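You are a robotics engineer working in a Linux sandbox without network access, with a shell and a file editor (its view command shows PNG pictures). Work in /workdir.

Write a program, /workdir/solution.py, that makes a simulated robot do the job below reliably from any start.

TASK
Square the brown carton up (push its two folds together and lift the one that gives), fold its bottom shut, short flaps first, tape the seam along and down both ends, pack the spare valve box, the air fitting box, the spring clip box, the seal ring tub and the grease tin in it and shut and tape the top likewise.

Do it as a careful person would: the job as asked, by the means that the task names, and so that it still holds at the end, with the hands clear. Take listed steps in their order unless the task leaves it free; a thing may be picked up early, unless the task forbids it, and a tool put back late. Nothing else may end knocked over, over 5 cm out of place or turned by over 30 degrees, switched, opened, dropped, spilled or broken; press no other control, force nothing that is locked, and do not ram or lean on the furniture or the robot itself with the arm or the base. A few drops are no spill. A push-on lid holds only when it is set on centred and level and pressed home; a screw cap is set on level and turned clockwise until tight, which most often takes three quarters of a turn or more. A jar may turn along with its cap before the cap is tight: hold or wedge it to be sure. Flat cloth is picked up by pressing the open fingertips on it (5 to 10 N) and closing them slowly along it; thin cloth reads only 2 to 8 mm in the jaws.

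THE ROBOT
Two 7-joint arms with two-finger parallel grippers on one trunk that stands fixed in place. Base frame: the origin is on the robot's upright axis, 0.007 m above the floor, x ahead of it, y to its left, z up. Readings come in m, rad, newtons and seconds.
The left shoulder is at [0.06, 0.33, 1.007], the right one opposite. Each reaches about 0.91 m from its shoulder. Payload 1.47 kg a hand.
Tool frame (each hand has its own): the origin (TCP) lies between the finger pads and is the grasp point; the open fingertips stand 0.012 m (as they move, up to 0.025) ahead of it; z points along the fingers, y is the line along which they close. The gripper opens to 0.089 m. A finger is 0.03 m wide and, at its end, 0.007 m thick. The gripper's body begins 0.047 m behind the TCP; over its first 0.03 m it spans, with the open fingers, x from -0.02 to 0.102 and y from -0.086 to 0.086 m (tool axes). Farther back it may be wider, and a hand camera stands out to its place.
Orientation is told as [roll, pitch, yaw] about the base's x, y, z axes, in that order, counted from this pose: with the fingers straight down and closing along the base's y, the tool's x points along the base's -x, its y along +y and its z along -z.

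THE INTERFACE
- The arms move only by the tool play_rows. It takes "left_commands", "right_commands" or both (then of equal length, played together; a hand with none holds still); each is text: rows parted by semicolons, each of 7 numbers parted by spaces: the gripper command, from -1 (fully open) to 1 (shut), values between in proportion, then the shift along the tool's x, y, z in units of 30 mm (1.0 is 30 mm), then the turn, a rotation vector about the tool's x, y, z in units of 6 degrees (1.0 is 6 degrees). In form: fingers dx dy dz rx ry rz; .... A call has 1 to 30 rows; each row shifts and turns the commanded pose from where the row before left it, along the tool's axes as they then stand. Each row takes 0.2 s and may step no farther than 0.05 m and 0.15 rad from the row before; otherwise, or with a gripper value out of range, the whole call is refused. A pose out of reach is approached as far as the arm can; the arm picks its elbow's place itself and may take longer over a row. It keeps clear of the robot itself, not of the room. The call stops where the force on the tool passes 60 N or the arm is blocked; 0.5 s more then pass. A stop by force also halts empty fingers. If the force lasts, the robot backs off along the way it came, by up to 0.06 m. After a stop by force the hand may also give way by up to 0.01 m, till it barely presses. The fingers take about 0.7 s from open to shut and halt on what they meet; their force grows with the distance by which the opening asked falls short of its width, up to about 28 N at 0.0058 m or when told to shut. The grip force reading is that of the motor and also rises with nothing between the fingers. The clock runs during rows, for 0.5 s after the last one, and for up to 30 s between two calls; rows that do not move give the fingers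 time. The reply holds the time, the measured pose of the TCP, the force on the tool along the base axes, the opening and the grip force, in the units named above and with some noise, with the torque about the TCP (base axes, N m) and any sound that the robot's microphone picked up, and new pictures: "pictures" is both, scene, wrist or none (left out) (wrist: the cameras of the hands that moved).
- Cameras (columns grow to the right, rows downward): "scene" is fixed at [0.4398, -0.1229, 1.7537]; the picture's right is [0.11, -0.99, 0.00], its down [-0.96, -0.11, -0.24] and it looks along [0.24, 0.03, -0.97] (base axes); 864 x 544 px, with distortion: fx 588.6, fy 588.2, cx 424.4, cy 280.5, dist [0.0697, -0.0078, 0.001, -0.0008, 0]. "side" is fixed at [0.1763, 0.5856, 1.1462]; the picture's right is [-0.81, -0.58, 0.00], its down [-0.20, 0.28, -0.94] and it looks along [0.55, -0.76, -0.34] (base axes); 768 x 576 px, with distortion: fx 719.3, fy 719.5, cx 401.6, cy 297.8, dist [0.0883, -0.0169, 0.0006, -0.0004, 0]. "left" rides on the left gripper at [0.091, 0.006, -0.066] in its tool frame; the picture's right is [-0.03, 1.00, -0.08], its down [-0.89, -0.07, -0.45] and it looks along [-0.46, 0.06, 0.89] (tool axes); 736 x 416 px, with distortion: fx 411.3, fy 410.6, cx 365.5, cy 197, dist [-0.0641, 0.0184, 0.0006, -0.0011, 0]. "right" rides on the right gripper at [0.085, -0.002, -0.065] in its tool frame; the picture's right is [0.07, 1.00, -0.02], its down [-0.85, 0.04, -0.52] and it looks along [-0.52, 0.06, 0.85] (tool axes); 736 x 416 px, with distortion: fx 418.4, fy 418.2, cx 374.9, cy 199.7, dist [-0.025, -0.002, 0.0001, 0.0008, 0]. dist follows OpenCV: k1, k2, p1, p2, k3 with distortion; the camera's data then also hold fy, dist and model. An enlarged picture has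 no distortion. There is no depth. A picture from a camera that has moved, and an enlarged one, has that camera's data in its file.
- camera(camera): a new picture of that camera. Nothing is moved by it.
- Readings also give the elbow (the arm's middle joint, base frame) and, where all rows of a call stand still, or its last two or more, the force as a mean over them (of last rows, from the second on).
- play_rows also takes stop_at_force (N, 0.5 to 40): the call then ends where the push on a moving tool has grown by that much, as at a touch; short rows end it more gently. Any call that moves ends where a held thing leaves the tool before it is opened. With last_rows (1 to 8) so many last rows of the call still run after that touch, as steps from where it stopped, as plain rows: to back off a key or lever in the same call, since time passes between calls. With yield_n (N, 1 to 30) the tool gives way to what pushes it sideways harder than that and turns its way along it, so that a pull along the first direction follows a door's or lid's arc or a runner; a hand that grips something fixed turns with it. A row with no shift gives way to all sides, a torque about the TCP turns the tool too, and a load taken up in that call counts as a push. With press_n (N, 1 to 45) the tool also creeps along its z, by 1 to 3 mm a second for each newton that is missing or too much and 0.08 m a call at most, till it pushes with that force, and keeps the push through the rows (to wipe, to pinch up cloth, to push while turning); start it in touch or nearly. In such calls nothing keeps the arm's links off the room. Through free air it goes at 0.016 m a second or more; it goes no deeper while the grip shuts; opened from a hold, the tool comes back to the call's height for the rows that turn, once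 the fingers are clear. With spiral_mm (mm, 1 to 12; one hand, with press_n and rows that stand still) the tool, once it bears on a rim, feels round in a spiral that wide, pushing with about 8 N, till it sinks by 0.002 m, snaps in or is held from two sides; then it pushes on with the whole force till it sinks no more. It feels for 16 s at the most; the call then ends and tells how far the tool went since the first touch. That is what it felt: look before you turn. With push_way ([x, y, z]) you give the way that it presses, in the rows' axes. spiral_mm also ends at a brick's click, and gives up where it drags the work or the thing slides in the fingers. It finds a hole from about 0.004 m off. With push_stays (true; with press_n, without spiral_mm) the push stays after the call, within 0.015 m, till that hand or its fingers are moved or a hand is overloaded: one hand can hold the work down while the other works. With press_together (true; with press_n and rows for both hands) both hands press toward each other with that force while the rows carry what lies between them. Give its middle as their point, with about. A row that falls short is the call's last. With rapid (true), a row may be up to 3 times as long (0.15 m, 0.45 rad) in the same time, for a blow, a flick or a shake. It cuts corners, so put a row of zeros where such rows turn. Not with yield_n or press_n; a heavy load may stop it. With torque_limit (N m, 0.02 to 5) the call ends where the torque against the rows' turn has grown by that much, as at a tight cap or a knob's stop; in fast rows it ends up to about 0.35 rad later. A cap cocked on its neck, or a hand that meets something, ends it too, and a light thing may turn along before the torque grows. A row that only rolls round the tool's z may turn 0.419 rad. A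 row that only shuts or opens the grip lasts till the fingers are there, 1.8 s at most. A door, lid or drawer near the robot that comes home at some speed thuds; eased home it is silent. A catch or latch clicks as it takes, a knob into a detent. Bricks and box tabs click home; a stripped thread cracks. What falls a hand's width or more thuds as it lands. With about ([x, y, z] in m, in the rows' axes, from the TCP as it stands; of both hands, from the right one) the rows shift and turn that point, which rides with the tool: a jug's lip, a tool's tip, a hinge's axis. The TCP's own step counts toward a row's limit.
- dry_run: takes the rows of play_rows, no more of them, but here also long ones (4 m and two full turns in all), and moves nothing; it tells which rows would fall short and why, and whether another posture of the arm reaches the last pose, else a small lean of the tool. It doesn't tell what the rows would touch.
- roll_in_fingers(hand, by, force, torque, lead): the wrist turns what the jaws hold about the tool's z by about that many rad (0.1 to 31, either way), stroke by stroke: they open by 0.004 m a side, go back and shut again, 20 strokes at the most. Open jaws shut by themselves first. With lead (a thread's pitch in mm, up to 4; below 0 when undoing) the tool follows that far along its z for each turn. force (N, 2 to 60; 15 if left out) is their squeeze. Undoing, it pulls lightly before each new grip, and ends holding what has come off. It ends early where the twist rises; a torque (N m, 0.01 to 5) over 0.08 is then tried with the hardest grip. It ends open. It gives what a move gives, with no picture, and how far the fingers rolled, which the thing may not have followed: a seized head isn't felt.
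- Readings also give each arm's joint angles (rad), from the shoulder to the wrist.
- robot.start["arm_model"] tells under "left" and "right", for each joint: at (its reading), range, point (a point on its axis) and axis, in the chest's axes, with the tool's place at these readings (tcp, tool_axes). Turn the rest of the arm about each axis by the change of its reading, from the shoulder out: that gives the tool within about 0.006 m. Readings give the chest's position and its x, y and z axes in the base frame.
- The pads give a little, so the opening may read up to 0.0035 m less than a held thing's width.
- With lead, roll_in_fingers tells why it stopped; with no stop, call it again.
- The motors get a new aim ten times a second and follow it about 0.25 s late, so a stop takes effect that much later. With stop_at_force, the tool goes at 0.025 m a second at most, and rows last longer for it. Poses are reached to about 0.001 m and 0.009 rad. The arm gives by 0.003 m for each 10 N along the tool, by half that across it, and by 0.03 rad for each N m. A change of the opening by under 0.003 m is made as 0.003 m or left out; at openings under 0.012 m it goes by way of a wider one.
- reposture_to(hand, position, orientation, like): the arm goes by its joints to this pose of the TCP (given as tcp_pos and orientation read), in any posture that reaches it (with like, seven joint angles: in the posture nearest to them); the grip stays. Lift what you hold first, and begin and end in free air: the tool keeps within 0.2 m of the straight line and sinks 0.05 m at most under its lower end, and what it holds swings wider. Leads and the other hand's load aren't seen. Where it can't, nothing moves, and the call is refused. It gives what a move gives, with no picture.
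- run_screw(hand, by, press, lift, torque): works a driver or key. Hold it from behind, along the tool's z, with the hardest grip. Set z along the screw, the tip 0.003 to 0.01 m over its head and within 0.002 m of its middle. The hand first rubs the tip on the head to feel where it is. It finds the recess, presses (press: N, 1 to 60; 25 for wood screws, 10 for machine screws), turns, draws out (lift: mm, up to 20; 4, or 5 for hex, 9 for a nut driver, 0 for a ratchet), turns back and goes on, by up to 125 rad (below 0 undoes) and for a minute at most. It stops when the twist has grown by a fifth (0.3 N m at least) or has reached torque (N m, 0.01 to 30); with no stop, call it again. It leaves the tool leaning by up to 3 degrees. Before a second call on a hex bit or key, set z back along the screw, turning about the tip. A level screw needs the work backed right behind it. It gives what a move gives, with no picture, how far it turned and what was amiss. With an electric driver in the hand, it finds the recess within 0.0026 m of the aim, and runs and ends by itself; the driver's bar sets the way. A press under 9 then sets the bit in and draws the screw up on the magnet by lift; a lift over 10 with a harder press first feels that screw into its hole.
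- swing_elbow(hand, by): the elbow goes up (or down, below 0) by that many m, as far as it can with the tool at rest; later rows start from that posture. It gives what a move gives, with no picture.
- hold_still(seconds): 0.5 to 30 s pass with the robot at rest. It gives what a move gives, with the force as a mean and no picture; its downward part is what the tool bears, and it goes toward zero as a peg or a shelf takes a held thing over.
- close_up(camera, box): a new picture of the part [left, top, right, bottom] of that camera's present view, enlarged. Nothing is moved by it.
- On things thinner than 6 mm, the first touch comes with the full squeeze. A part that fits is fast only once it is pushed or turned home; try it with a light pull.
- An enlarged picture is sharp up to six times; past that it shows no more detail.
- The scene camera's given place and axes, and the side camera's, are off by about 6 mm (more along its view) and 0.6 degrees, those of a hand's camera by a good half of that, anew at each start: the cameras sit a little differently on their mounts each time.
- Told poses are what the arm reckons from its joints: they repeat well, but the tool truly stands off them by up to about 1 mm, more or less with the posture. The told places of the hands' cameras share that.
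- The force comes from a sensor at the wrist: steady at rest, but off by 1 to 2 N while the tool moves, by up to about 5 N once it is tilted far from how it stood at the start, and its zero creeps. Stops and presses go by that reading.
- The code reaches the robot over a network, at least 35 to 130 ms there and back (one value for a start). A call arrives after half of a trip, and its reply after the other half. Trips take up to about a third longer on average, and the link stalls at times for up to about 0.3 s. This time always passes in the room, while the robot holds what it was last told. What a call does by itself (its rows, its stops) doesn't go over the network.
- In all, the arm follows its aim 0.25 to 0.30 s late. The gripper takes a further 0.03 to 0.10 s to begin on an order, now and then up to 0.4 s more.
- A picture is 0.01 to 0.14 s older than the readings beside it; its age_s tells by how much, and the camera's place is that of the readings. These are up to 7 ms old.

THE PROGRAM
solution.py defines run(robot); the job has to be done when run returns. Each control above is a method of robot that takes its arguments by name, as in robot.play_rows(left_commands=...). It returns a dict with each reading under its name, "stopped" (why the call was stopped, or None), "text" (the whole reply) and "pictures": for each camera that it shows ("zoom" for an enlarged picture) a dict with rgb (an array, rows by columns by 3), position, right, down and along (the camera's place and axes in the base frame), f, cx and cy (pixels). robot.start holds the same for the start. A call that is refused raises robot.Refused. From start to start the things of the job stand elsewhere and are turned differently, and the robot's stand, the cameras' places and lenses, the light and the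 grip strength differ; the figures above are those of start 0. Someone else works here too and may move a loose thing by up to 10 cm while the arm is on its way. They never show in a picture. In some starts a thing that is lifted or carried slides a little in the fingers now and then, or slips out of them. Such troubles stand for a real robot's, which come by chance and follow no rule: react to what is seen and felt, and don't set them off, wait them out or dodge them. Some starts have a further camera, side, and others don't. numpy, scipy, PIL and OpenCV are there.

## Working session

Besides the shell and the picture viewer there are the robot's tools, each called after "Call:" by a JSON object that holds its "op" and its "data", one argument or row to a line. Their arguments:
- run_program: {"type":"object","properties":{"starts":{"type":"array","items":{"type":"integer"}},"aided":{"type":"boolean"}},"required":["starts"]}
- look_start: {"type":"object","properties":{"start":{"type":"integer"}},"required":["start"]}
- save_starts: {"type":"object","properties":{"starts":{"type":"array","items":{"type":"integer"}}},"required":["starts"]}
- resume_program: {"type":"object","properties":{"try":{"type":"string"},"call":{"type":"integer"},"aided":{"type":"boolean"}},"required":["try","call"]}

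Start 0 reads:
clock: 0.0
left_tcp_pos: [0.418, 0.1982, 1.102]
left_orientation: [0.0, 0.0, 0.0]
left_wrist_force: [0.0, 0.0, 0.0]
left_moment: [0.0, 0.0, 0.0]
left_opening: 0.0888
left_finger_force: 0.0
left_joint angles: [1.442, -0.529, -0.805, 1.96, -0.372, 1.566, -2.429]
left_elbow: [0.082, 0.45, 1.2778]
right_tcp_pos: [0.4031, -0.2269, 1.0381]
right_orientation: [0.0, 0.0, 0.0]
right_wrist_force: [0.0, 0.0, 0.0]
right_moment: [0.0, 0.0, 0.0]
right_opening: 0.0888
right_finger_force: 0.0
right_joint angles: [1.122, -0.545, -0.658, 2.222, -0.328, 1.377, -2.538]
right_elbow: [0.0392, -0.4491, 1.2792]
chest position: [-0.0002, 0.0, 1.0069]
chest axes: [[1.0, 0.0003, 0.0], [-0.0003, 1.0, 0.0], [0.0, 0.0, 1.0]]
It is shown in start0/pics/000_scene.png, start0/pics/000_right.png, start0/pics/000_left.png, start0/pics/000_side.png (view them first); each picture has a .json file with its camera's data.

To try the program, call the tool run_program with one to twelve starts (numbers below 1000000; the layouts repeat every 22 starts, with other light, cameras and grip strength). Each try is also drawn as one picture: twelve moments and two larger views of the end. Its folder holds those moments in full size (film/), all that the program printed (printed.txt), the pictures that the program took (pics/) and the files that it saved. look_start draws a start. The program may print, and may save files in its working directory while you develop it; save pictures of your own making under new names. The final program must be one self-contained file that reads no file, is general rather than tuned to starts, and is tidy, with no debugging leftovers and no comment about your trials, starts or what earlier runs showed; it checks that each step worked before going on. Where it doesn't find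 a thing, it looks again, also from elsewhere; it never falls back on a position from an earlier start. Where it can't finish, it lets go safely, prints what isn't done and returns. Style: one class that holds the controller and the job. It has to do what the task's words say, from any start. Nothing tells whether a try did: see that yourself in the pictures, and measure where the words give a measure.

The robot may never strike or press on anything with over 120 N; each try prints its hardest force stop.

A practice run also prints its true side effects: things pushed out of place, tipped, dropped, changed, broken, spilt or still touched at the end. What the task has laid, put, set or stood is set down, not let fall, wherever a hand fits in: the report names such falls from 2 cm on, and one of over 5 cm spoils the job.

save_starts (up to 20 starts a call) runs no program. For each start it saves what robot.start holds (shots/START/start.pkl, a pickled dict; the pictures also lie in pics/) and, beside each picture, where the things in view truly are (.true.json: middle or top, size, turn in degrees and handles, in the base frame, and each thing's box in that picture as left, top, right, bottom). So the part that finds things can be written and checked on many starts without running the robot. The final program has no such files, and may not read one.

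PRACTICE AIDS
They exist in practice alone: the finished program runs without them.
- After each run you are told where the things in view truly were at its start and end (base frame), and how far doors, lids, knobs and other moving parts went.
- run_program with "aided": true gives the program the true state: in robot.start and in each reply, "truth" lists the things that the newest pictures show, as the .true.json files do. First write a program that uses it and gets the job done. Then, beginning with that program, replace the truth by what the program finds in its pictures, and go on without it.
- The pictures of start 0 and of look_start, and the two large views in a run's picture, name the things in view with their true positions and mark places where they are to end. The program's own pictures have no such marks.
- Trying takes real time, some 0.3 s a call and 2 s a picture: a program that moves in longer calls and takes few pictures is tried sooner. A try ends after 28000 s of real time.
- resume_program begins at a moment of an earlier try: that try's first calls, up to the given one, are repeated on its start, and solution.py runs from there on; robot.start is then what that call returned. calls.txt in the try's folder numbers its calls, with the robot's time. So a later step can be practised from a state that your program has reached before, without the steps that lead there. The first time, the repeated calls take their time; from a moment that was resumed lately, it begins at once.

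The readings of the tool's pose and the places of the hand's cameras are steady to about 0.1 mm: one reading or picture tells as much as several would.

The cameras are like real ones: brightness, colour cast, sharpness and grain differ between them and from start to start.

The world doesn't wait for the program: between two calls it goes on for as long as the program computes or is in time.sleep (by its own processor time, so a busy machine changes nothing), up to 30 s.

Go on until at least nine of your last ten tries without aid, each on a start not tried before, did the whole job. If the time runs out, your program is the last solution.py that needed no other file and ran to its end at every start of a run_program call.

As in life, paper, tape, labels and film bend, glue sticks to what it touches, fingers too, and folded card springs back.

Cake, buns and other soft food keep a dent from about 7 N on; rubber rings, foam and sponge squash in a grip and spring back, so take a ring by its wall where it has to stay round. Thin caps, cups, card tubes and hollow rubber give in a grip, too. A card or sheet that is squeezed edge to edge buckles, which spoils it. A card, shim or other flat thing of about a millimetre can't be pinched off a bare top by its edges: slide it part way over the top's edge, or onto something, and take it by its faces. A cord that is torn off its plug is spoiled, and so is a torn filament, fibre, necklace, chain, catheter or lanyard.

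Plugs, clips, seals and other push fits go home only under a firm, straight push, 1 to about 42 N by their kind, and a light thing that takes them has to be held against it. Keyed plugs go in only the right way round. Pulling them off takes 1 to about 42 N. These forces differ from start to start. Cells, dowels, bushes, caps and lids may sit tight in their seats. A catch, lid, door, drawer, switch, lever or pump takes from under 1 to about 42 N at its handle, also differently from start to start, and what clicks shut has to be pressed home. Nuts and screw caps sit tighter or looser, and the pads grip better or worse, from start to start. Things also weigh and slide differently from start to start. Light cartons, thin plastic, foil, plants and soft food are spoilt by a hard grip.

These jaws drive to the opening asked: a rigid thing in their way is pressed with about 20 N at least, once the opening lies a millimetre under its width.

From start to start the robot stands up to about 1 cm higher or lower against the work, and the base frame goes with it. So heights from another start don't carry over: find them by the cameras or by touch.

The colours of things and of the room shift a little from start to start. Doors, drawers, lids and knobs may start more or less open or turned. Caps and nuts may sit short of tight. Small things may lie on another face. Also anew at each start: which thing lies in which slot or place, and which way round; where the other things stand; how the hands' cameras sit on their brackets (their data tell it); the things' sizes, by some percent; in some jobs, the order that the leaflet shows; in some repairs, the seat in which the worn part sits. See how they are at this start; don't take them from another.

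```bash
cd /workdir && ls -laR . | head -50 && cat start0/pics/*.json | head -150; nproc; free -g
```

```text
.:
total 16
drwxr-xr-x  4 agent agent 4096 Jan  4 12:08 .
drwxr-xr-x 22 root  root  4096 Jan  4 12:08 ..
drwxr-xr-x  2 agent agent 4096 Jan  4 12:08 pics
drwxr-xr-x  3 agent agent 4096 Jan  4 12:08 start0

./pics:
total 8
drwxr-xr-x 2 agent agent 4096 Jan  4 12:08 .
drwxr-xr-x 4 agent agent 4096 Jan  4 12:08 ..

./start0:
total 12
drwxr-xr-x 3 agent agent 4096 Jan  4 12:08 .
drwxr-xr-x 4 agent agent 4096 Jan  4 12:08 ..
drwxr-xr-x 2 agent agent 4096 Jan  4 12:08 pics

./start0/pics:
total 1992
drwxr-xr-x 2 agent agent   4096 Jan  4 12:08 .
drwxr-xr-x 3 agent agent   4096 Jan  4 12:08 ..
-rw-r--r-- 1 agent agent    274 Jan  1  1970 000_left.json
-rw-r--r-- 1 agent agent 395948 Jan  1  1970 000_left.png
-rw-r--r-- 1 agent agent    276 Jan  1  1970 000_right.json
-rw-r--r-- 1 agent agent 387043 Jan  1  1970 000_right.png
-rw-r--r-- 1 agent agent    277 Jan  1  1970 000_scene.json
-rw-r--r-- 1 agent agent 646433 Jan  1  1970 000_scene.png
-rw-r--r-- 1 agent agent    278 Jan  1  1970 000_side.json
-rw-r--r-- 1 agent agent 579121 Jan  1  1970 000_side.png
{"position": [0.3263, 0.2049, 1.1674], "right": [0.0319, 0.996, 0.0828], "down": [0.8881, -0.0663, 0.455], "along": [0.4587, 0.059, -0.8867], "f": 411.3, "cx": 365.5, "cy": 197.0, "fy": 410.6, "dist": [-0.0641, 0.0184, 0.0006, -0.0011, 0], "model": "radial", "age_s": 0.035}{"position": [0.3182, -0.2286, 1.1022], "right": [-0.0665, 0.9974, 0.0254], "down": [0.8529, 0.0436, 0.5203], "along": [0.5179, 0.0562, -0.8535], "f": 418.4, "cx": 374.9, "cy": 199.7, "fy": 418.2, "dist": [-0.025, -0.002, 0.0001, 0.0008, 0], "model": "radial", "age_s": 0.023}{"position": [0.4398, -0.1229, 1.7537], "right": [0.1149, -0.9934, 0.0], "down":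 [-0.9637, -0.1115, -0.2427], "along": [0.2411, 0.0279, -0.9701], "f": 588.6, "cx": 424.4, "cy": 280.5, "fy": 588.2, "dist": [0.0697, -0.0078, 0.001, -0.0008, 0], "model": "radial", "age_s": 0.052}{"position": [0.1763, 0.5856, 1.1462], "right": [-0.8124, -0.5831, 0.0], "down": [-0.2007, 0.2796, -0.9389], "along": [0.5475, -0.7628, -0.3442], "f": 719.3, "cx": 401.6, "cy": 297.8, "fy": 719.5, "dist": [0.0883, -0.0169, 0.0006, -0.0004, 0], "model": "radial", "age_s": 0.079}2
               total        used        free      shared  buff/cache   available
Mem:               3           0           3           0           0           3
Swap:              0           0           0
```

View /workdir/start0/pics/000_scene.png

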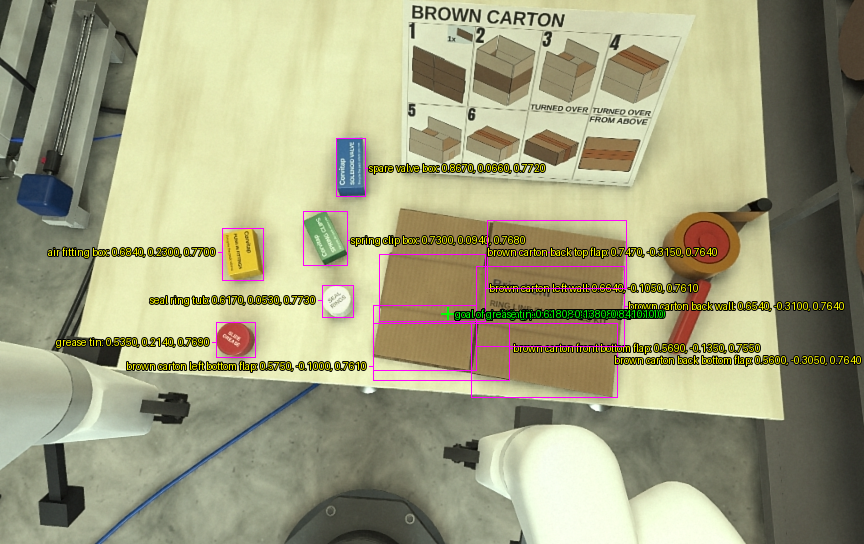

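View /workdir/start0/pics/000_side.png

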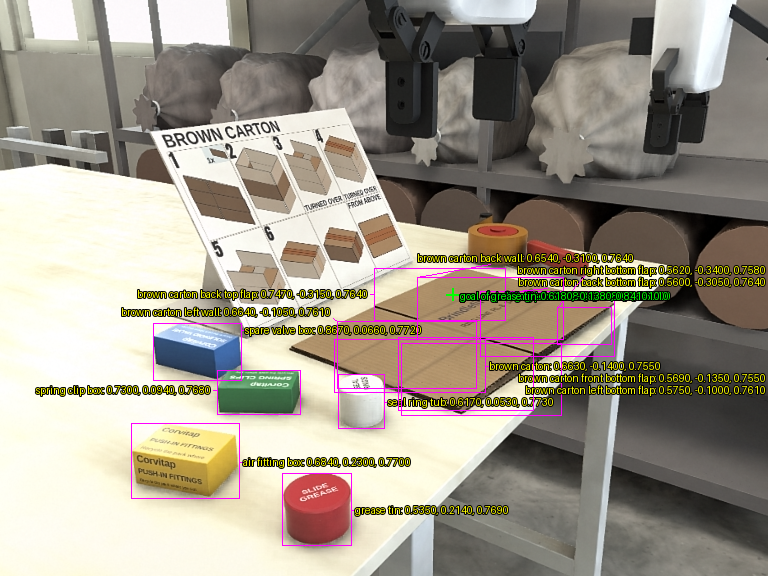

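View /workdir/start0/pics/000_left.png

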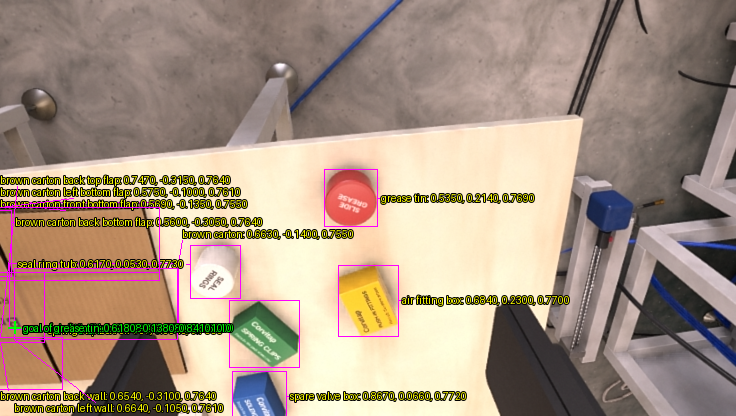

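View /workdir/start0/pics/000_right.png

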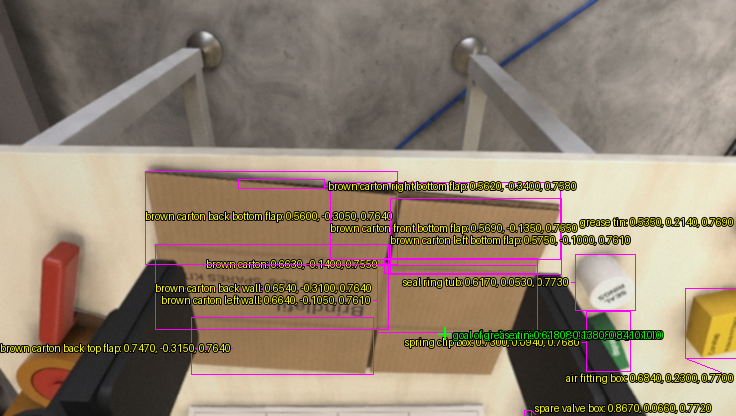

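Call:
{"op": "save_starts", "data": {
  "starts": [0,1,2,3,4,5,6,7,8,9]
}}

```text
shots/0: start.pkl, pics/000_scene.true.json, pics/000_right.true.json, pics/000_left.true.json, pics/000_side.true.json
shots/1: start.pkl, pics/000_scene.true.json, pics/000_right.true.json, pics/000_left.true.json, pics/000_side.true.json
shots/2: start.pkl, pics/000_scene.true.json, pics/000_right.true.json, pics/000_left.true.json, pics/000_side.true.json
shots/3: start.pkl, pics/000_scene.true.json, pics/000_right.true.json, pics/000_left.true.json, pics/000_side.true.json
shots/4: start.pkl, pics/000_scene.true.json, pics/000_right.true.json, pics/000_left.true.json, pics/000_side.true.json
shots/5: start.pkl, pics/000_scene.true.json, pics/000_right.true.json, pics/000_left.true.json, pics/000_side.true.json
shots/6: start.pkl, pics/000_scene.true.json, pics/000_right.true.json, pics/000_left.true.json, pics/000_side.true.json
shots/7: start.pkl, pics/000_scene.true.json, pics/000_right.true.json, pics/000_left.true.json, pics/000_side.true.json
shots/8: start.pkl, pics/000_scene.true.json, pics/000_right.true.json, pics/000_left.true.json, pics/000_side.true.json
shots/9: start.pkl, pics/000_scene.true.json, pics/000_right.true.json, pics/000_left.true.json, pics/000_side.true.json
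```

```bash
cd /workdir && ls shots/0/pics; python3 -c "
import json,pickle
for c in ['scene','side']:
    t=json.load(open(f'shots/0/pics/000_{c}.true.json'))
    print(type(t))
    if isinstance(t,dict):
        for k,v in t.items(): print(k,v)
    else:
        for v in t: print(v)
s=pickle.load(open('shots/0/start.pkl','rb'))
for k,v in s.items():
    if k!='pictures': print(k,':',v)
print({k:{a:b for a,b in v.items() if a!='rgb'} for k,v in s['pictures'].items()})
"; python3 -V; pip list 2>/dev/null
```

```text
000_left.json
000_left.png
000_left.true.json
000_right.json
000_right.png
000_right.true.json
000_scene.json
000_scene.png
000_scene.true.json
000_side.json
000_side.png
000_side.true.json
<class 'dict'>
time_s 0.0
things [{'name': 'brown carton', 'centre': [0.663, -0.14, 0.755], 'size': [0.24, 0.101, 0.004], 'yaw': -93.0, 'tilt': 0, 'foot_top_z': [0.753, 0.756]}, {'name': 'spare valve box', 'centre': [0.867, 0.066, 0.772], 'size': [0.096, 0.047, 0.039], 'yaw': 9.0, 'tilt': 0, 'foot_top_z': [0.753, 0.791], 'box': [336, 138, 365, 196]}, {'name': 'brown carton inside', 'top': [0.618, -0.138, 0.841], 'size': [0.228, 0.158], 'yaw': -93.0}, {'name': 'air fitting box', 'centre': [0.684, 0.23, 0.77], 'size': [0.076, 0.051, 0.035], 'yaw': -161.0, 'tilt': 0, 'foot_top_z': [0.753, 0.787], 'box': [222, 228, 263, 280]}, {'name': 'spring clip box', 'centre': [0.73, 0.094, 0.768], 'size': [0.081, 0.045, 0.03], 'yaw': 33.0, 'tilt': 0, 'foot_top_z': [0.753, 0.783], 'box': [303, 211, 347, 265]}, {'name': 'seal ring tub', 'centre': [0.617, 0.053, 0.773], 'size': [0.048, 0.048, 0.041], 'yaw': -44.0, 'tilt': 0, 'foot_top_z': [0.753, 0.794], 'box': [322, 285, 353, 317]}, {'name': 'grease tin', 'centre': [0.535, 0.214, 0.769], 'size': [0.056, 0.056, 0.032], 'yaw': -116.0, 'tilt':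 0, 'foot_top_z': [0.753, 0.785], 'box': [216, 322, 255, 357]}, {'name': 'brown carton back bottom flap', 'centre': [0.56, -0.305, 0.764], 'handles': [[0.523, -0.342, 0.764]], 'moves': 'turns', 'axis': [-0.05, -1.0, 0.0], 'pivot': [0.603, -0.307, 0.764], 'now': 0.0, 'shut_open': [90.0, 0.0], 'box': [471, 323, 617, 397]}, {'name': 'brown carton front bottom flap', 'centre': [0.569, -0.135, 0.755], 'handles': [[0.536, -0.094, 0.755]], 'moves': 'turns', 'axis': [0.05, 1.0, 0.0], 'pivot': [0.612, -0.138, 0.755], 'now': 0.0, 'shut_open': [90.0, 0.0], 'box': [373, 323, 509, 380]}, {'name': 'brown carton right bottom flap', 'centre': [0.562, -0.34, 0.758], 'handles': [[0.529, -0.311, 0.757]], 'moves': 'turns', 'axis': [0.05, 1.0, -0.03], 'pivot': [0.605, -0.342, 0.758], 'now': -0.0, 'shut_open': [90.0, 0.0]}, {'name': 'brown carton left bottom flap', 'centre': [0.575, -0.1, 0.761], 'handles': [[0.538, -0.126, 0.762]], 'moves': 'turns', 'axis': [-0.05, -1.0, 0.03], 'pivot': [0.618, -0.103, 0.761], 'now': 0.0, 'shut_open': [90.0, 0.0], 'box': [373, 305, 476, 370]}, {'name': 'brown carton back wall', 'centre': [0.654, -0.31, 0.764], 'moves': 'turns', 'axis': [-1.0, 0.05, 0.0], 'pivot': [0.647, -0.43, 0.762], 'now': 178.0, 'shut_open': [90.0, 0.0], 'box': [476, 266, 624, 346]}, {'name': 'brown carton left wall', 'centre': [0.664, -0.105, 0.761], 'moves': 'turns', 'axis': [-1.0, 0.05, 0.0], 'pivot': [0.66, -0.19, 0.763], 'now': 2.0, 'shut_open': [90.0, 0.0], 'box': [379, 254, 485, 321]}, {'name': 'brown carton back top flap', 'centre': [0.747, -0.315, 0.764], 'handles': [[0.782, -0.317, 0.764]], 'moves': 'turns', 'axis': [0.05, 1.0, 0.0], 'pivot': [0.704, -0.313, 0.764], 'now': 0.0, 'shut_open': [90.0, 0.0], 'box': [487, 220, 626, 288]}]
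<class 'dict'>
time_s 0.0
things [{'name': 'brown carton', 'centre': [0.663, -0.14, 0.755], 'size': [0.24, 0.101, 0.004], 'yaw': -93.0, 'tilt': 0, 'foot_top_z': [0.753, 0.756], 'box': [334, 339, 485, 392]}, {'name': 'spare valve box', 'centre': [0.867, 0.066, 0.772], 'size': [0.096, 0.047, 0.039], 'yaw': 9.0, 'tilt': 0, 'foot_top_z': [0.753, 0.791], 'box': [153, 323, 241, 380]}, {'name': 'brown carton inside', 'top': [0.618, -0.138, 0.841], 'size': [0.228, 0.158], 'yaw': -93.0}, {'name': 'air fitting box', 'centre': [0.684, 0.23, 0.77], 'size': [0.076, 0.051, 0.035], 'yaw': -161.0, 'tilt': 0, 'foot_top_z': [0.753, 0.787], 'box': [131, 423, 239, 498]}, {'name': 'spring clip box', 'centre': [0.73, 0.094, 0.768], 'size': [0.081, 0.045, 0.03], 'yaw': 33.0, 'tilt': 0, 'foot_top_z': [0.753, 0.783], 'box': [217, 370, 300, 414]}, {'name': 'seal ring tub', 'centre': [0.617, 0.053, 0.773], 'size': [0.048, 0.048, 0.041], 'yaw': -44.0, 'tilt': 0, 'foot_top_z': [0.753, 0.794], 'box': [338, 374, 384, 428]}, {'name': 'grease tin', 'centre': [0.535, 0.214, 0.769], 'size': [0.056, 0.056, 0.032], 'yaw': -116.0, 'tilt': 0, 'foot_top_z': [0.753, 0.785], 'box': [282, 473, 351, 545]}, {'name': 'brown carton back bottom flap', 'centre': [0.56, -0.305, 0.764], 'handles': [[0.523, -0.342, 0.764]], 'moves': 'turns', 'axis': [-0.05, -1.0, 0.0], 'pivot': [0.603, -0.307, 0.764], 'now': 0.0, 'shut_open': [90.0, 0.0], 'box': [480, 291, 614, 356]}, {'name': 'brown carton front bottom flap', 'centre': [0.569, -0.135, 0.755], 'handles': [[0.536, -0.094, 0.755]], 'moves': 'turns', 'axis': [0.05, 1.0, 0.0], 'pivot': [0.612, -0.138, 0.755], 'now': 0.0, 'shut_open': [90.0, 0.0], 'box': [401, 343, 561, 415]}, {'name': 'brown carton right bottom flap', 'centre': [0.562, -0.34, 0.758], 'handles': [[0.529, -0.311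, 0.757]], 'moves': 'turns', 'axis': [0.05, 1.0, -0.03], 'pivot': [0.605, -0.342, 0.758], 'now': -0.0, 'shut_open': [90.0, 0.0], 'box': [557, 307, 611, 344]}, {'name': 'brown carton left bottom flap', 'centre': [0.575, -0.1, 0.761], 'handles': [[0.538, -0.126, 0.762]], 'moves': 'turns', 'axis': [-0.05, -1.0, 0.03], 'pivot': [0.618, -0.103, 0.761], 'now': 0.0, 'shut_open': [90.0, 0.0], 'box': [398, 337, 533, 410]}, {'name': 'brown carton back wall', 'centre': [0.654, -0.31, 0.764], 'moves': 'turns', 'axis': [-1.0, 0.05, 0.0], 'pivot': [0.647, -0.43, 0.762], 'now': 178.0, 'shut_open': [90.0, 0.0], 'box': [417, 277, 563, 339]}, {'name': 'brown carton left wall', 'centre': [0.664, -0.105, 0.761], 'moves': 'turns', 'axis': [-1.0, 0.05, 0.0], 'pivot': [0.66, -0.19, 0.763], 'now': 2.0, 'shut_open': [90.0, 0.0], 'box': [337, 321, 476, 388]}, {'name': 'brown carton back top flap', 'centre': [0.747, -0.315, 0.764], 'handles': [[0.782, -0.317, 0.764]], 'moves': 'turns', 'axis': [0.05, 1.0, 0.0], 'pivot': [0.704, -0.313, 0.764], 'now': 0.0, 'shut_open': [90.0, 0.0], 'box': [374, 268, 505, 320]}]
stopped : None
text : clock: 0.0
left_tcp_pos: [0.418, 0.1982, 1.102]
left_orientation: [0.0, 0.0, 0.0]
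left_wrist_force: [0.0, 0.0, 0.0]
left_moment: [0.0, 0.0, 0.0]
left_opening: 0.0888
left_finger_force: 0.0
left_joint angles: [1.442, -0.529, -0.805, 1.96, -0.372, 1.566, -2.429]
left_elbow: [0.082, 0.45, 1.2778]
right_tcp_pos: [0.4031, -0.2269, 1.0381]
right_orientation: [0.0, 0.0, 0.0]
right_wrist_force: [0.0, 0.0, 0.0]
right_moment: [0.0, 0.0, 0.0]
right_opening: 0.0888
right_finger_force: 0.0
right_joint angles: [1.122, -0.545, -0.658, 2.222, -0.328, 1.377, -2.538]
right_elbow: [0.0392, -0.4491, 1.2792]
chest position: [-0.0002, 0.0, 1.0069]
chest axes: [[1.0, 0.0003, 0.0], [-0.0003, 1.0, 0.0], [0.0, 0.0, 1.0]]
clock : 0.0
left_tcp_pos : [0.418, 0.1982, 1.102]
left_orientation : [0.0, 0.0, 0.0]
left_wrist_force : [0.0, 0.0, 0.0]
left_moment : [0.0, 0.0, 0.0]
left_opening : 0.0888
left_finger_force : 0.0
left_joint angles : [1.442, -0.529, -0.805, 1.96, -0.372, 1.566, -2.429]
left_elbow : [0.082, 0.45, 1.2778]
right_tcp_pos : [0.4031, -0.2269, 1.0381]
right_orientation : [0.0, 0.0, 0.0]
right_wrist_force : [0.0, 0.0, 0.0]
right_moment : [0.0, 0.0, 0.0]
right_opening : 0.0888
right_finger_force : 0.0
right_joint angles : [1.122, -0.545, -0.658, 2.222, -0.328, 1.377, -2.538]
right_elbow : [0.0392, -0.4491, 1.2792]
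chest position : [-0.0002, 0.0, 1.0069]
chest axes : [[1.0, 0.0003, 0.0], [-0.0003, 1.0, 0.0], [0.0, 0.0, 1.0]]
arm_model : {'left': {'at': [1.44077, -0.52849, -0.80495, 1.96088, -0.37176, 1.56591, -2.4302], 'range': [[-3.05433, 3.05433], [-2.02458, 2.05949], [-3.05433, 3.05433], [-0.05236, 3.15905], [-3.05433, 3.05433], [-1.65806, 3.10669], [-3.05433, 3.05433]], 'point': [[0.06, 0.33, 0.0], [0.06, 0.33, 0.0], [0.0409, 0.4765, 0.253], [0.0825, 0.4502, 0.2714], [0.3606, 0.2478, 0.3418], [0.3606, 0.2478, 0.3418], [0.4182, 0.1982, 0.2448]], 'axis': [[0.0, 0.0, -1.0], [0.9916, 0.1296, 0.0], [0.0653, -0.4999, -0.8636], [0.6066, 0.7071, -0.3634], [-0.7577, 0.6526, 0.0052], [0.6526, 0.7577, -0.0001], [0.0003, 0.0, 1.0]], 'slides': [False, False, False, False, False, False, False], 'tcp': [0.4181, 0.1982, 0.095], 'tool_axes': [[-1.0, -0.0003, 0.0003], [-0.0003, 1.0, 0.0], [-0.0003, 0.0, -1.0]]}, 'right': {'at': [1.12312, -0.54489, -0.65764, 2.2225, -0.32847, 1.37794, -2.53684], 'range': [[-3.05433, 3.05433], [-2.02458, 2.05949], [-3.05433, 3.05433], [-0.05236, 3.15905], [-3.05433, 3.05433], [-1.65806, 3.10669], [-3.05433, 3.05433]], 'point': [[0.06, -0.33, 0.0], [0.06, -0.33, 0.0], [-0.0057, -0.4669, 0.2506], [0.0386, -0.4488, 0.2721], [0.3408, -0.2702, 0.2782], [0.3408, -0.2702, 0.2782], [0.4033, -0.227, 0.1811]], 'axis': [[0.0, 0.0, 1.0], [-0.9015, 0.4329, 0.0], [-0.2244, -0.4673, 0.8552], [-0.4872, 0.8138, 0.3168], [0.8071, 0.5581, -0.1924], [-0.5687, 0.8225, 0.0003], [-0.0008, -0.0002, -1.0]], 'slides': [False, False, False, False, False, False, False], 'tcp': [0.4032, -0.227, 0.0313], 'tool_axes': [[-1.0, -0.0003, 0.0008], [-0.0003, 1.0, -0.0002], [-0.0008, -0.0002, -1.0]]}}
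{'scene': {'position': array([ 0.4398, -0.1229,  1.7537]), 'right': array([ 0.1149, -0.9934,  0.    ]), 'down': array([-0.9637, -0.1115, -0.2427]), 'along': array([ 0.2411,  0.0279, -0.9701]), 'f': 588.6, 'cx': 424.4, 'cy': 280.5, 'fy': 588.2, 'dist': array([ 0.0697, -0.0078,  0.001 , -0.0008,  0.    ]), 'model': 'radial', 'age_s': 0.052}, 'right': {'position': array([ 0.3182, -0.2286,  1.1022]), 'right': array([-0.0665,  0.9974,  0.0254]), 'down': array([0.8529, 0.0436, 0.5203]), 'along': array([ 0.5179,  0.0562, -0.8535]), 'f': 418.4, 'cx': 374.9, 'cy': 199.7, 'fy': 418.2, 'dist': array([-0.025 , -0.002 ,  0.0001,  0.0008,  0.    ]), 'model': 'radial', 'age_s': 0.023}, 'left': {'position': array([0.3263, 0.2049, 1.1674]), 'right': array([0.0319, 0.996 , 0.0828]), 'down': array([ 0.8881, -0.0663,  0.455 ]), 'along': array([ 0.4587,  0.059 , -0.8867]), 'f': 411.3, 'cx': 365.5, 'cy': 197.0, 'fy': 410.6, 'dist': array([-0.0641,  0.0184,  0.0006, -0.0011,  0.    ]), 'model': 'radial', 'age_s': 0.035}, 'side': {'position': array([0.1763, 0.5856, 1.1462]), 'right': array([-0.8124, -0.5831,  0.    ]), 'down': array([-0.2007,  0.2796, -0.9389]), 'along': array([ 0.5475, -0.7628, -0.3442]), 'f': 719.3, 'cx': 401.6, 'cy': 297.8, 'fy': 719.5, 'dist': array([ 0.0883, -0.0169,  0.0006, -0.0004,  0.    ]), 'model': 'radial', 'age_s': 0.079}}
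Python 3.13.15
```

Call:
{"op": "save_starts", "data": {
  "starts": [10,11,12,13,14,15,16,17,18,19,20,21]
}}

```text
shots/10: start.pkl, pics/000_scene.true.json, pics/000_right.true.json, pics/000_left.true.json, pics/000_side.true.json
shots/11: start.pkl, pics/000_scene.true.json, pics/000_right.true.json, pics/000_left.true.json, pics/000_side.true.json
shots/12: start.pkl, pics/000_scene.true.json, pics/000_right.true.json, pics/000_left.true.json, pics/000_side.true.json
shots/13: start.pkl, pics/000_scene.true.json, pics/000_right.true.json, pics/000_left.true.json, pics/000_side.true.json
shots/14: start.pkl, pics/000_scene.true.json, pics/000_right.true.json, pics/000_left.true.json, pics/000_side.true.json
shots/15: start.pkl, pics/000_scene.true.json, pics/000_right.true.json, pics/000_left.true.json, pics/000_side.true.json
shots/16: start.pkl, pics/000_scene.true.json, pics/000_right.true.json, pics/000_left.true.json, pics/000_side.true.json
shots/17: start.pkl, pics/000_scene.true.json, pics/000_right.true.json, pics/000_left.true.json, pics/000_side.true.json
shots/18: start.pkl, pics/000_scene.true.json, pics/000_right.true.json, pics/000_left.true.json, pics/000_side.true.json
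shots/19: start.pkl, pics/000_scene.true.json, pics/000_right.true.json, pics/000_left.true.json, pics/000_side.true.json
shots/20: start.pkl, pics/000_scene.true.json, pics/000_right.true.json, pics/000_left.true.json, pics/000_side.true.json
shots/21: start.pkl, pics/000_scene.true.json, pics/000_right.true.json, pics/000_left.true.json, pics/000_side.true.json
```

```bash
cd /workdir && mkdir -p dev v && cat > dev/summ.py <<'E'
import json,pickle,numpy as np,cv2
ims=[]
for s in range(22):
    th={}
    for c in ['scene','side','left','right']:
        try:
            for t in json.load(open(f'shots/{s}/pics/000_{c}.true.json'))['things']: th[t['name']]=t
        except FileNotFoundError: print('no',c)
    st=pickle.load(open(f'shots/{s}/start.pkl','rb'))
    c=th.get('brown carton',{}); i=th.get('brown carton inside',{})
    print(s,list(st['pictures']),c.get('centre'),c.get('size'),c.get('yaw'),i.get('top'),i.get('size'),st['pictures']['scene']['position'],st['pictures']['scene']['rgb'].shape,st['pictures']['scene']['f'],st['pictures']['side']['position'])
    print('    ',[ (k[:6],v['centre'],v['size'],v['yaw']) for k,v in th.items() if 'carton' not in k])
    ims.append(st['pictures']['scene']['rgb'])
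for k in range(0,22,6):
    g=[cv2.resize(i,(864,544)) for i in ims[k:k+6]]
    while len(g)<6:g.append(g[0]*0)
    cv2.imwrite(f'v/sc{k}.png',np.vstack([np.hstack(g[j:j+2]) for j in (0,2,4)])[:,:,::-1])
E
python3 dev/summ.py; python3 -c "import mujoco"; python3 -c "import matplotlib"; python3 -c "import cv2,scipy,numpy;print(cv2.__version__,scipy.__version__,numpy.__version__)"
```

```text
0 ['scene', 'right', 'left', 'side'] [0.663, -0.14, 0.755] [0.24, 0.101, 0.004] -93.0 [0.618, -0.138, 0.841] [0.228, 0.158] [ 0.4398 -0.1229  1.7537] (544, 864, 3) 588.6 [0.1763 0.5856 1.1462]
     [('spare ', [0.867, 0.066, 0.772], [0.096, 0.047, 0.039], 9.0), ('air fi', [0.684, 0.23, 0.77], [0.076, 0.051, 0.035], -161.0), ('spring', [0.73, 0.094, 0.768], [0.081, 0.045, 0.03], 33.0), ('seal r', [0.617, 0.053, 0.773], [0.048, 0.048, 0.041], -44.0), ('grease', [0.535, 0.214, 0.769], [0.056, 0.056, 0.032], -116.0)]
1 ['scene', 'right', 'left', 'side'] [0.677, -0.207, 0.77] [0.24, 0.101, 0.004] -86.0 [0.632, -0.21, 0.857] [0.228, 0.158] [ 0.303  -0.1225  1.9305] (544, 864, 3) 726.9 [ 0.2933 -1.2674  1.1578]
     [('spare ', [0.874, 0.18, 0.786], [0.089, 0.043, 0.036], -32.0), ('air fi', [0.596, 0.119, 0.784], [0.07, 0.047, 0.032], 115.0), ('spring', [0.73, 0.128, 0.783], [0.075, 0.041, 0.028], -167.0), ('seal r', [0.687, 0.294, 0.789], [0.049, 0.049, 0.042], 78.0), ('grease', [0.593, 0.012, 0.785], [0.056, 0.056, 0.032], 86.0)]
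2 ['scene', 'right', 'left', 'side'] [0.66, -0.237, 0.765] [0.24, 0.101, 0.004] -94.0 [0.615, -0.234, 0.852] [0.228, 0.158] [ 0.4242 -0.2063  1.9604] (544, 864, 3) 726.9 [ 0.0102 -0.7907  1.2545]
     [('spare ', [0.551, 0.01, 0.783], [0.098, 0.047, 0.039], -131.0), ('air fi', [0.663, -0.015, 0.781], [0.077, 0.052, 0.035], -88.0), ('spring', [0.615, 0.2, 0.779], [0.083, 0.045, 0.031], 6.0), ('seal r', [0.836, -0.066, 0.783], [0.054, 0.054, 0.039], -170.0), ('grease', [0.792, 0.031, 0.78], [0.052, 0.052, 0.033], 94.0)]
3 ['scene', 'right', 'left', 'side'] [0.604, -0.178, 0.767] [0.24, 0.101, 0.004] -80.0 [0.56, -0.186, 0.854] [0.228, 0.158] [ 0.5372 -0.0058  2.014 ] (544, 864, 3) 584.1 [ 0.1545 -0.7968  1.3531]
     [('spare ', [0.744, 0.094, 0.784], [0.092, 0.044, 0.037], 97.0), ('air fi', [0.654, 0.263, 0.782], [0.072, 0.048, 0.033], 143.0), ('spring', [0.85, 0.013, 0.78], [0.077, 0.043, 0.029], -87.0), ('seal r', [0.711, -0.014, 0.786], [0.051, 0.051, 0.041], -29.0), ('grease', [0.6, 0.112, 0.781], [0.049, 0.049, 0.031], 72.0)]
4 ['scene', 'right', 'left', 'side'] [0.672, -0.18, 0.763] [0.24, 0.101, 0.004] -98.0 [0.628, -0.173, 0.85] [0.228, 0.158] [ 0.3071 -0.0589  1.7908] (544, 864, 3) 599.6 [-0.0459 -1.1526  1.2352]
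     [('spare ', [0.539, 0.059, 0.782], [0.101, 0.049, 0.04], 22.0), ('air fi', [0.645, 0.209, 0.78], [0.08, 0.053, 0.036], 169.0), ('spring', [0.764, 0.231, 0.778], [0.085, 0.047, 0.032], 3.0), ('seal r', [0.82, 0.09, 0.78], [0.048, 0.048, 0.037], 109.0), ('grease', [0.827, 0.014, 0.777], [0.056, 0.056, 0.031], -101.0)]
5 ['scene', 'right', 'left', 'side'] [0.663, -0.175, 0.756] [0.24, 0.101, 0.004] -91.0 [0.619, -0.174, 0.842] [0.228, 0.158] [0.6993 0.2446 1.7681] (544, 864, 3) 644.4 [ 0.1455 -0.6898  1.2531]
     [('spare ', [0.772, 0.034, 0.773], [0.096, 0.046, 0.038], -79.0), ('air fi', [0.633, 0.183, 0.771], [0.075, 0.05, 0.034], 152.0), ('spring', [0.743, 0.247, 0.769], [0.08, 0.044, 0.03], 14.0), ('seal r', [0.865, 0.065, 0.774], [0.053, 0.053, 0.041], -72.0), ('grease', [0.669, 0.041, 0.771], [0.051, 0.051, 0.034], 139.0)]
6 ['scene', 'right', 'left', 'side'] [0.625, -0.194, 0.76] [0.24, 0.101, 0.004] -90.0 [0.58, -0.194, 0.846] [0.228, 0.158] [0.379  0.2625 1.9467] (544, 864, 3) 691.4 [ 0.0073 -0.7216  1.1699]
     [('spare ', [0.842, 0.072, 0.777], [0.098, 0.047, 0.039], 94.0), ('air fi', [0.707, 0.04, 0.775], [0.077, 0.051, 0.035], -87.0), ('spring', [0.549, 0.004, 0.773], [0.082, 0.045, 0.031], -69.0), ('seal r', [0.748, 0.195, 0.777], [0.047, 0.047, 0.038], -81.0), ('grease', [0.588, 0.253, 0.774], [0.052, 0.052, 0.032], -77.0)]
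7 ['scene', 'right', 'left', 'side'] [0.712, -0.241, 0.765] [0.24, 0.101, 0.004] -97.0 [0.668, -0.236, 0.852] [0.228, 0.158] [ 0.2828 -0.4586  2.1179] (544, 864, 3) 734.1 [ 0.1657 -0.8731  1.2767]
     [('spare ', [0.673, -0.025, 0.782], [0.094, 0.045, 0.037], -178.0), ('air fi', [0.713, 0.207, 0.78], [0.074, 0.049, 0.033], -108.0), ('spring', [0.542, 0.076, 0.778], [0.079, 0.043, 0.03], 14.0), ('seal r', [0.535, -0.073, 0.784], [0.048, 0.048, 0.041], -45.0), ('grease', [0.806, 0.129, 0.78], [0.056, 0.056, 0.032], -159.0)]
8 ['scene', 'right', 'left', 'side'] [0.677, -0.167, 0.768] [0.24, 0.101, 0.004] -82.0 [0.633, -0.174, 0.855] [0.228, 0.158] [ 0.4811 -0.2063  1.7981] (544, 864, 3) 552.9 [ 0.1748 -0.7354  1.2562]
     [('spare ', [0.66, 0.074, 0.787], [0.101, 0.049, 0.04], -39.0), ('air fi', [0.767, 0.262, 0.785], [0.08, 0.053, 0.036], 75.0), ('spring', [0.629, 0.217, 0.783], [0.085, 0.047, 0.032], 43.0), ('seal r', [0.82, 0.101, 0.786], [0.054, 0.054, 0.039], 9.0), ('grease', [0.565, -0.004, 0.783], [0.056, 0.056, 0.033], -80.0)]
9 ['scene', 'right', 'left', 'side'] [0.674, -0.221, 0.768] [0.24, 0.101, 0.004] -98.0 [0.63, -0.215, 0.854] [0.228, 0.158] [0.8311 0.1134 1.9867] (544, 864, 3) 569.6 [-0.2428 -1.035   1.3138]
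     [('spare ', [0.889, -0.028, 0.783], [0.088, 0.043, 0.035], 75.0), ('air fi', [0.573, -0.027, 0.782], [0.07, 0.046, 0.032], 158.0), ('spring', [0.624, 0.13, 0.78], [0.074, 0.041, 0.028], 127.0), ('seal r', [0.728, 0.167, 0.787], [0.049, 0.049, 0.043], 5.0), ('grease', [0.842, 0.061, 0.781], [0.053, 0.053, 0.031], 71.0)]
10 ['scene', 'right', 'left', 'side'] [0.678, -0.21, 0.764] [0.24, 0.101, 0.004] -88.0 [0.633, -0.211, 0.851] [0.228, 0.158] [ 0.1881 -0.0066  2.1009] (544, 864, 3) 756.4 [ 0.1185 -0.8382  1.2086]
     [('spare ', [0.81, 0.168, 0.783], [0.102, 0.05, 0.041], 152.0), ('air fi', [0.624, 0.164, 0.781], [0.081, 0.054, 0.037], 35.0), ('spring', [0.648, -0.023, 0.779], [0.086, 0.047, 0.032], 57.0), ('seal r', [0.779, 0.014, 0.783], [0.054, 0.054, 0.042], 77.0), ('grease', [0.701, 0.076, 0.778], [0.053, 0.053, 0.03], 1.0)]
11 ['scene', 'right', 'left', 'side'] [0.634, -0.319, 0.765] [0.24, 0.101, 0.004] -95.0 [0.59, -0.315, 0.852] [0.228, 0.158] [ 0.3873 -0.5366  1.7615] (544, 864, 3) 550.7 [-0.0462 -0.8141  1.2329]
     [('spare ', [0.686, -0.008, 0.783], [0.099, 0.048, 0.04], 0.0), ('air fi', [0.696, 0.098, 0.781], [0.078, 0.052, 0.036], 49.0), ('spring', [0.763, -0.106, 0.779], [0.084, 0.046, 0.031], -114.0), ('seal r', [0.56, 0.04, 0.782], [0.051, 0.051, 0.038], -151.0), ('grease', [0.598, -0.127, 0.78], [0.05, 0.05, 0.032], 39.0)]
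12 ['scene', 'right', 'left', 'side'] [0.61, -0.209, 0.767] [0.24, 0.101, 0.004] -71.0 [0.567, -0.224, 0.854] [0.228, 0.158] [0.4871 0.1143 1.987 ] (544, 864, 3) 601.6 [-0.1717 -1.0674  1.222 ]
     [('spare ', [0.7, 0.228, 0.785], [0.099, 0.048, 0.04], 88.0), ('air fi', [0.608, 0.255, 0.783], [0.078, 0.052, 0.035], -54.0), ('spring', [0.739, 0.089, 0.781], [0.083, 0.046, 0.031], -70.0), ('seal r', [0.602, 0.034, 0.785], [0.051, 0.051, 0.038], -11.0), ('grease', [0.558, 0.116, 0.782], [0.05, 0.05, 0.033], 151.0)]
13 ['scene', 'right', 'left', 'side'] [0.645, -0.269, 0.762] [0.24, 0.101, 0.004] -89.0 [0.6, -0.27, 0.849] [0.228, 0.158] [0.2525 0.123  1.9263] (544, 864, 3) 734.1 [ 0.1369 -0.9573  1.1416]
     [('spare ', [0.644, -0.073, 0.779], [0.092, 0.045, 0.037], -14.0), ('air fi', [0.718, 0.164, 0.777], [0.073, 0.049, 0.033], -171.0), ('spring', [0.594, 0.036, 0.775], [0.078, 0.043, 0.029], -144.0), ('seal r', [0.539, -0.107, 0.781], [0.048, 0.048, 0.04], -43.0), ('grease', [0.712, 0.035, 0.777], [0.055, 0.055, 0.032], 114.0)]
14 ['scene', 'right', 'left', 'side'] [0.617, -0.271, 0.76] [0.24, 0.101, 0.004] -94.0 [0.572, -0.267, 0.846] [0.228, 0.158] [ 0.4255 -0.0432  1.8048] (544, 864, 3) 677.3 [-0.057   0.8572  1.1663]
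     [('spare ', [0.827, -0.103, 0.776], [0.09, 0.044, 0.036], -111.0), ('air fi', [0.658, -0.043, 0.774], [0.071, 0.047, 0.032], -81.0), ('spring', [0.836, 0.005, 0.772], [0.076, 0.042, 0.028], -39.0), ('seal r', [0.527, -0.009, 0.779], [0.054, 0.054, 0.043], 26.0), ('grease', [0.591, 0.156, 0.773], [0.048, 0.048, 0.03], 148.0)]
15 ['scene', 'right', 'left', 'side'] [0.695, -0.15, 0.766] [0.24, 0.101, 0.004] -95.0 [0.65, -0.146, 0.852] [0.228, 0.158] [0.3857 0.096  1.9738] (544, 864, 3) 569.9 [-0.041  -0.7122  1.0952]
     [('spare ', [0.619, 0.266, 0.783], [0.097, 0.047, 0.039], -74.0), ('air fi', [0.541, 0.183, 0.781], [0.077, 0.051, 0.035], 19.0), ('spring', [0.651, 0.119, 0.779], [0.082, 0.045, 0.031], -48.0), ('seal r', [0.549, 0.089, 0.784], [0.047, 0.047, 0.04], 90.0), ('grease', [0.818, 0.246, 0.78], [0.048, 0.048, 0.033], 179.0)]
16 ['scene', 'right', 'left', 'side'] [0.65, -0.215, 0.768] [0.24, 0.101, 0.004] -99.0 [0.606, -0.208, 0.855] [0.228, 0.158] [0.4233 0.0295 1.7607] (544, 864, 3) 664.3 [0.1776 0.4955 1.2577]
     [('spare ', [0.695, -0.022, 0.784], [0.088, 0.043, 0.035], -60.0), ('air fi', [0.644, 0.098, 0.782], [0.07, 0.047, 0.032], -106.0), ('spring', [0.57, -0.013, 0.781], [0.075, 0.041, 0.028], -172.0), ('seal r', [0.802, -0.025, 0.787], [0.054, 0.054, 0.042], -97.0), ('grease', [0.829, 0.146, 0.784], [0.056, 0.056, 0.035], -102.0)]
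17 ['scene', 'right', 'left', 'side'] [0.634, -0.149, 0.754] [0.24, 0.101, 0.004] -82.0 [0.59, -0.155, 0.841] [0.228, 0.158] [ 0.5784 -0.2501  1.7926] (544, 864, 3) 487.3 [ 0.26   -0.8668  1.0817]
     [('spare ', [0.877, 0.168, 0.771], [0.094, 0.046, 0.038], 166.0), ('air fi', [0.695, 0.201, 0.769], [0.074, 0.049, 0.034], 160.0), ('spring', [0.766, 0.058, 0.767], [0.079, 0.044, 0.03], -122.0), ('seal r', [0.581, 0.172, 0.773], [0.049, 0.049, 0.041], -144.0), ('grease', [0.591, 0.039, 0.768], [0.052, 0.052, 0.031], 158.0)]
18 ['scene', 'right', 'left', 'side'] [0.652, -0.19, 0.768] [0.24, 0.101, 0.004] -106.0 [0.609, -0.177, 0.855] [0.228, 0.158] [ 0.4074 -0.1838  1.946 ] (544, 864, 3) 748.9 [-0.1061  0.7661  1.2181]
     [('spare ', [0.539, 0.107, 0.786], [0.097, 0.047, 0.039], -127.0), ('air fi', [0.623, 0.179, 0.784], [0.077, 0.051, 0.035], -42.0), ('spring', [0.688, 0.011, 0.782], [0.082, 0.045, 0.031], -163.0), ('seal r', [0.759, 0.164, 0.787], [0.053, 0.053, 0.041], 33.0), ('grease', [0.661, 0.091, 0.782], [0.052, 0.052, 0.03], -179.0)]
19 ['scene', 'right', 'left', 'side'] [0.682, -0.193, 0.764] [0.24, 0.101, 0.004] -80.0 [0.639, -0.201, 0.851] [0.228, 0.158] [ 0.3146 -0.2737  2.2604] (544, 864, 3) 726.9 [ 0.1504 -0.7962  1.2643]
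     [('spare ', [0.714, 0.118, 0.78], [0.09, 0.043, 0.036], 176.0), ('air fi', [0.825, 0.074, 0.778], [0.071, 0.047, 0.032], -5.0), ('spring', [0.603, 0.19, 0.776], [0.076, 0.042, 0.028], 164.0), ('seal r', [0.546, 0.092, 0.783], [0.051, 0.051, 0.041], -87.0), ('grease', [0.714, 0.199, 0.777], [0.054, 0.054, 0.03], 174.0)]
20 ['scene', 'right', 'left', 'side'] [0.661, -0.097, 0.752] [0.24, 0.101, 0.004] -77.0 [0.618, -0.107, 0.839] [0.228, 0.158] [ 0.4832 -0.0213  1.8458] (544, 864, 3) 433.1 [ 0.1329 -0.7869  1.255 ]
     [('spare ', [0.495, 0.186, 0.768], [0.088, 0.043, 0.035], 83.0), ('air fi', [0.606, 0.253, 0.766], [0.069, 0.046, 0.031], 95.0), ('spring', [0.829, 0.031, 0.764], [0.074, 0.041, 0.028], -156.0), ('seal r', [0.801, 0.139, 0.771], [0.047, 0.047, 0.041], 74.0), ('grease', [0.59, 0.105, 0.767], [0.056, 0.056, 0.033], 146.0)]
21 ['scene', 'right', 'left', 'side'] [0.648, -0.148, 0.768] [0.24, 0.101, 0.004] -73.0 [0.606, -0.161, 0.855] [0.228, 0.158] [ 0.5694 -0.3508  1.7682] (544, 864, 3) 492.5 [ 0.3843 -0.883   1.1695]
     [('spare ', [0.602, 0.223, 0.784], [0.089, 0.043, 0.036], -33.0), ('air fi', [0.606, 0.088, 0.782], [0.07, 0.047, 0.032], -83.0), ('spring', [0.729, 0.058, 0.78], [0.075, 0.041, 0.028], 135.0), ('seal r', [0.723, 0.229, 0.787], [0.052, 0.052, 0.042], 143.0), ('grease', [0.773, 0.165, 0.783], [0.05, 0.05, 0.034], -178.0)]
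4.12.0 1.16.1 2.3.5Traceback (most recent call last):
  File "<string>", line 1, in <module>
    import matplotlib
ModuleNotFoundError: No module named 'matplotlib'
```

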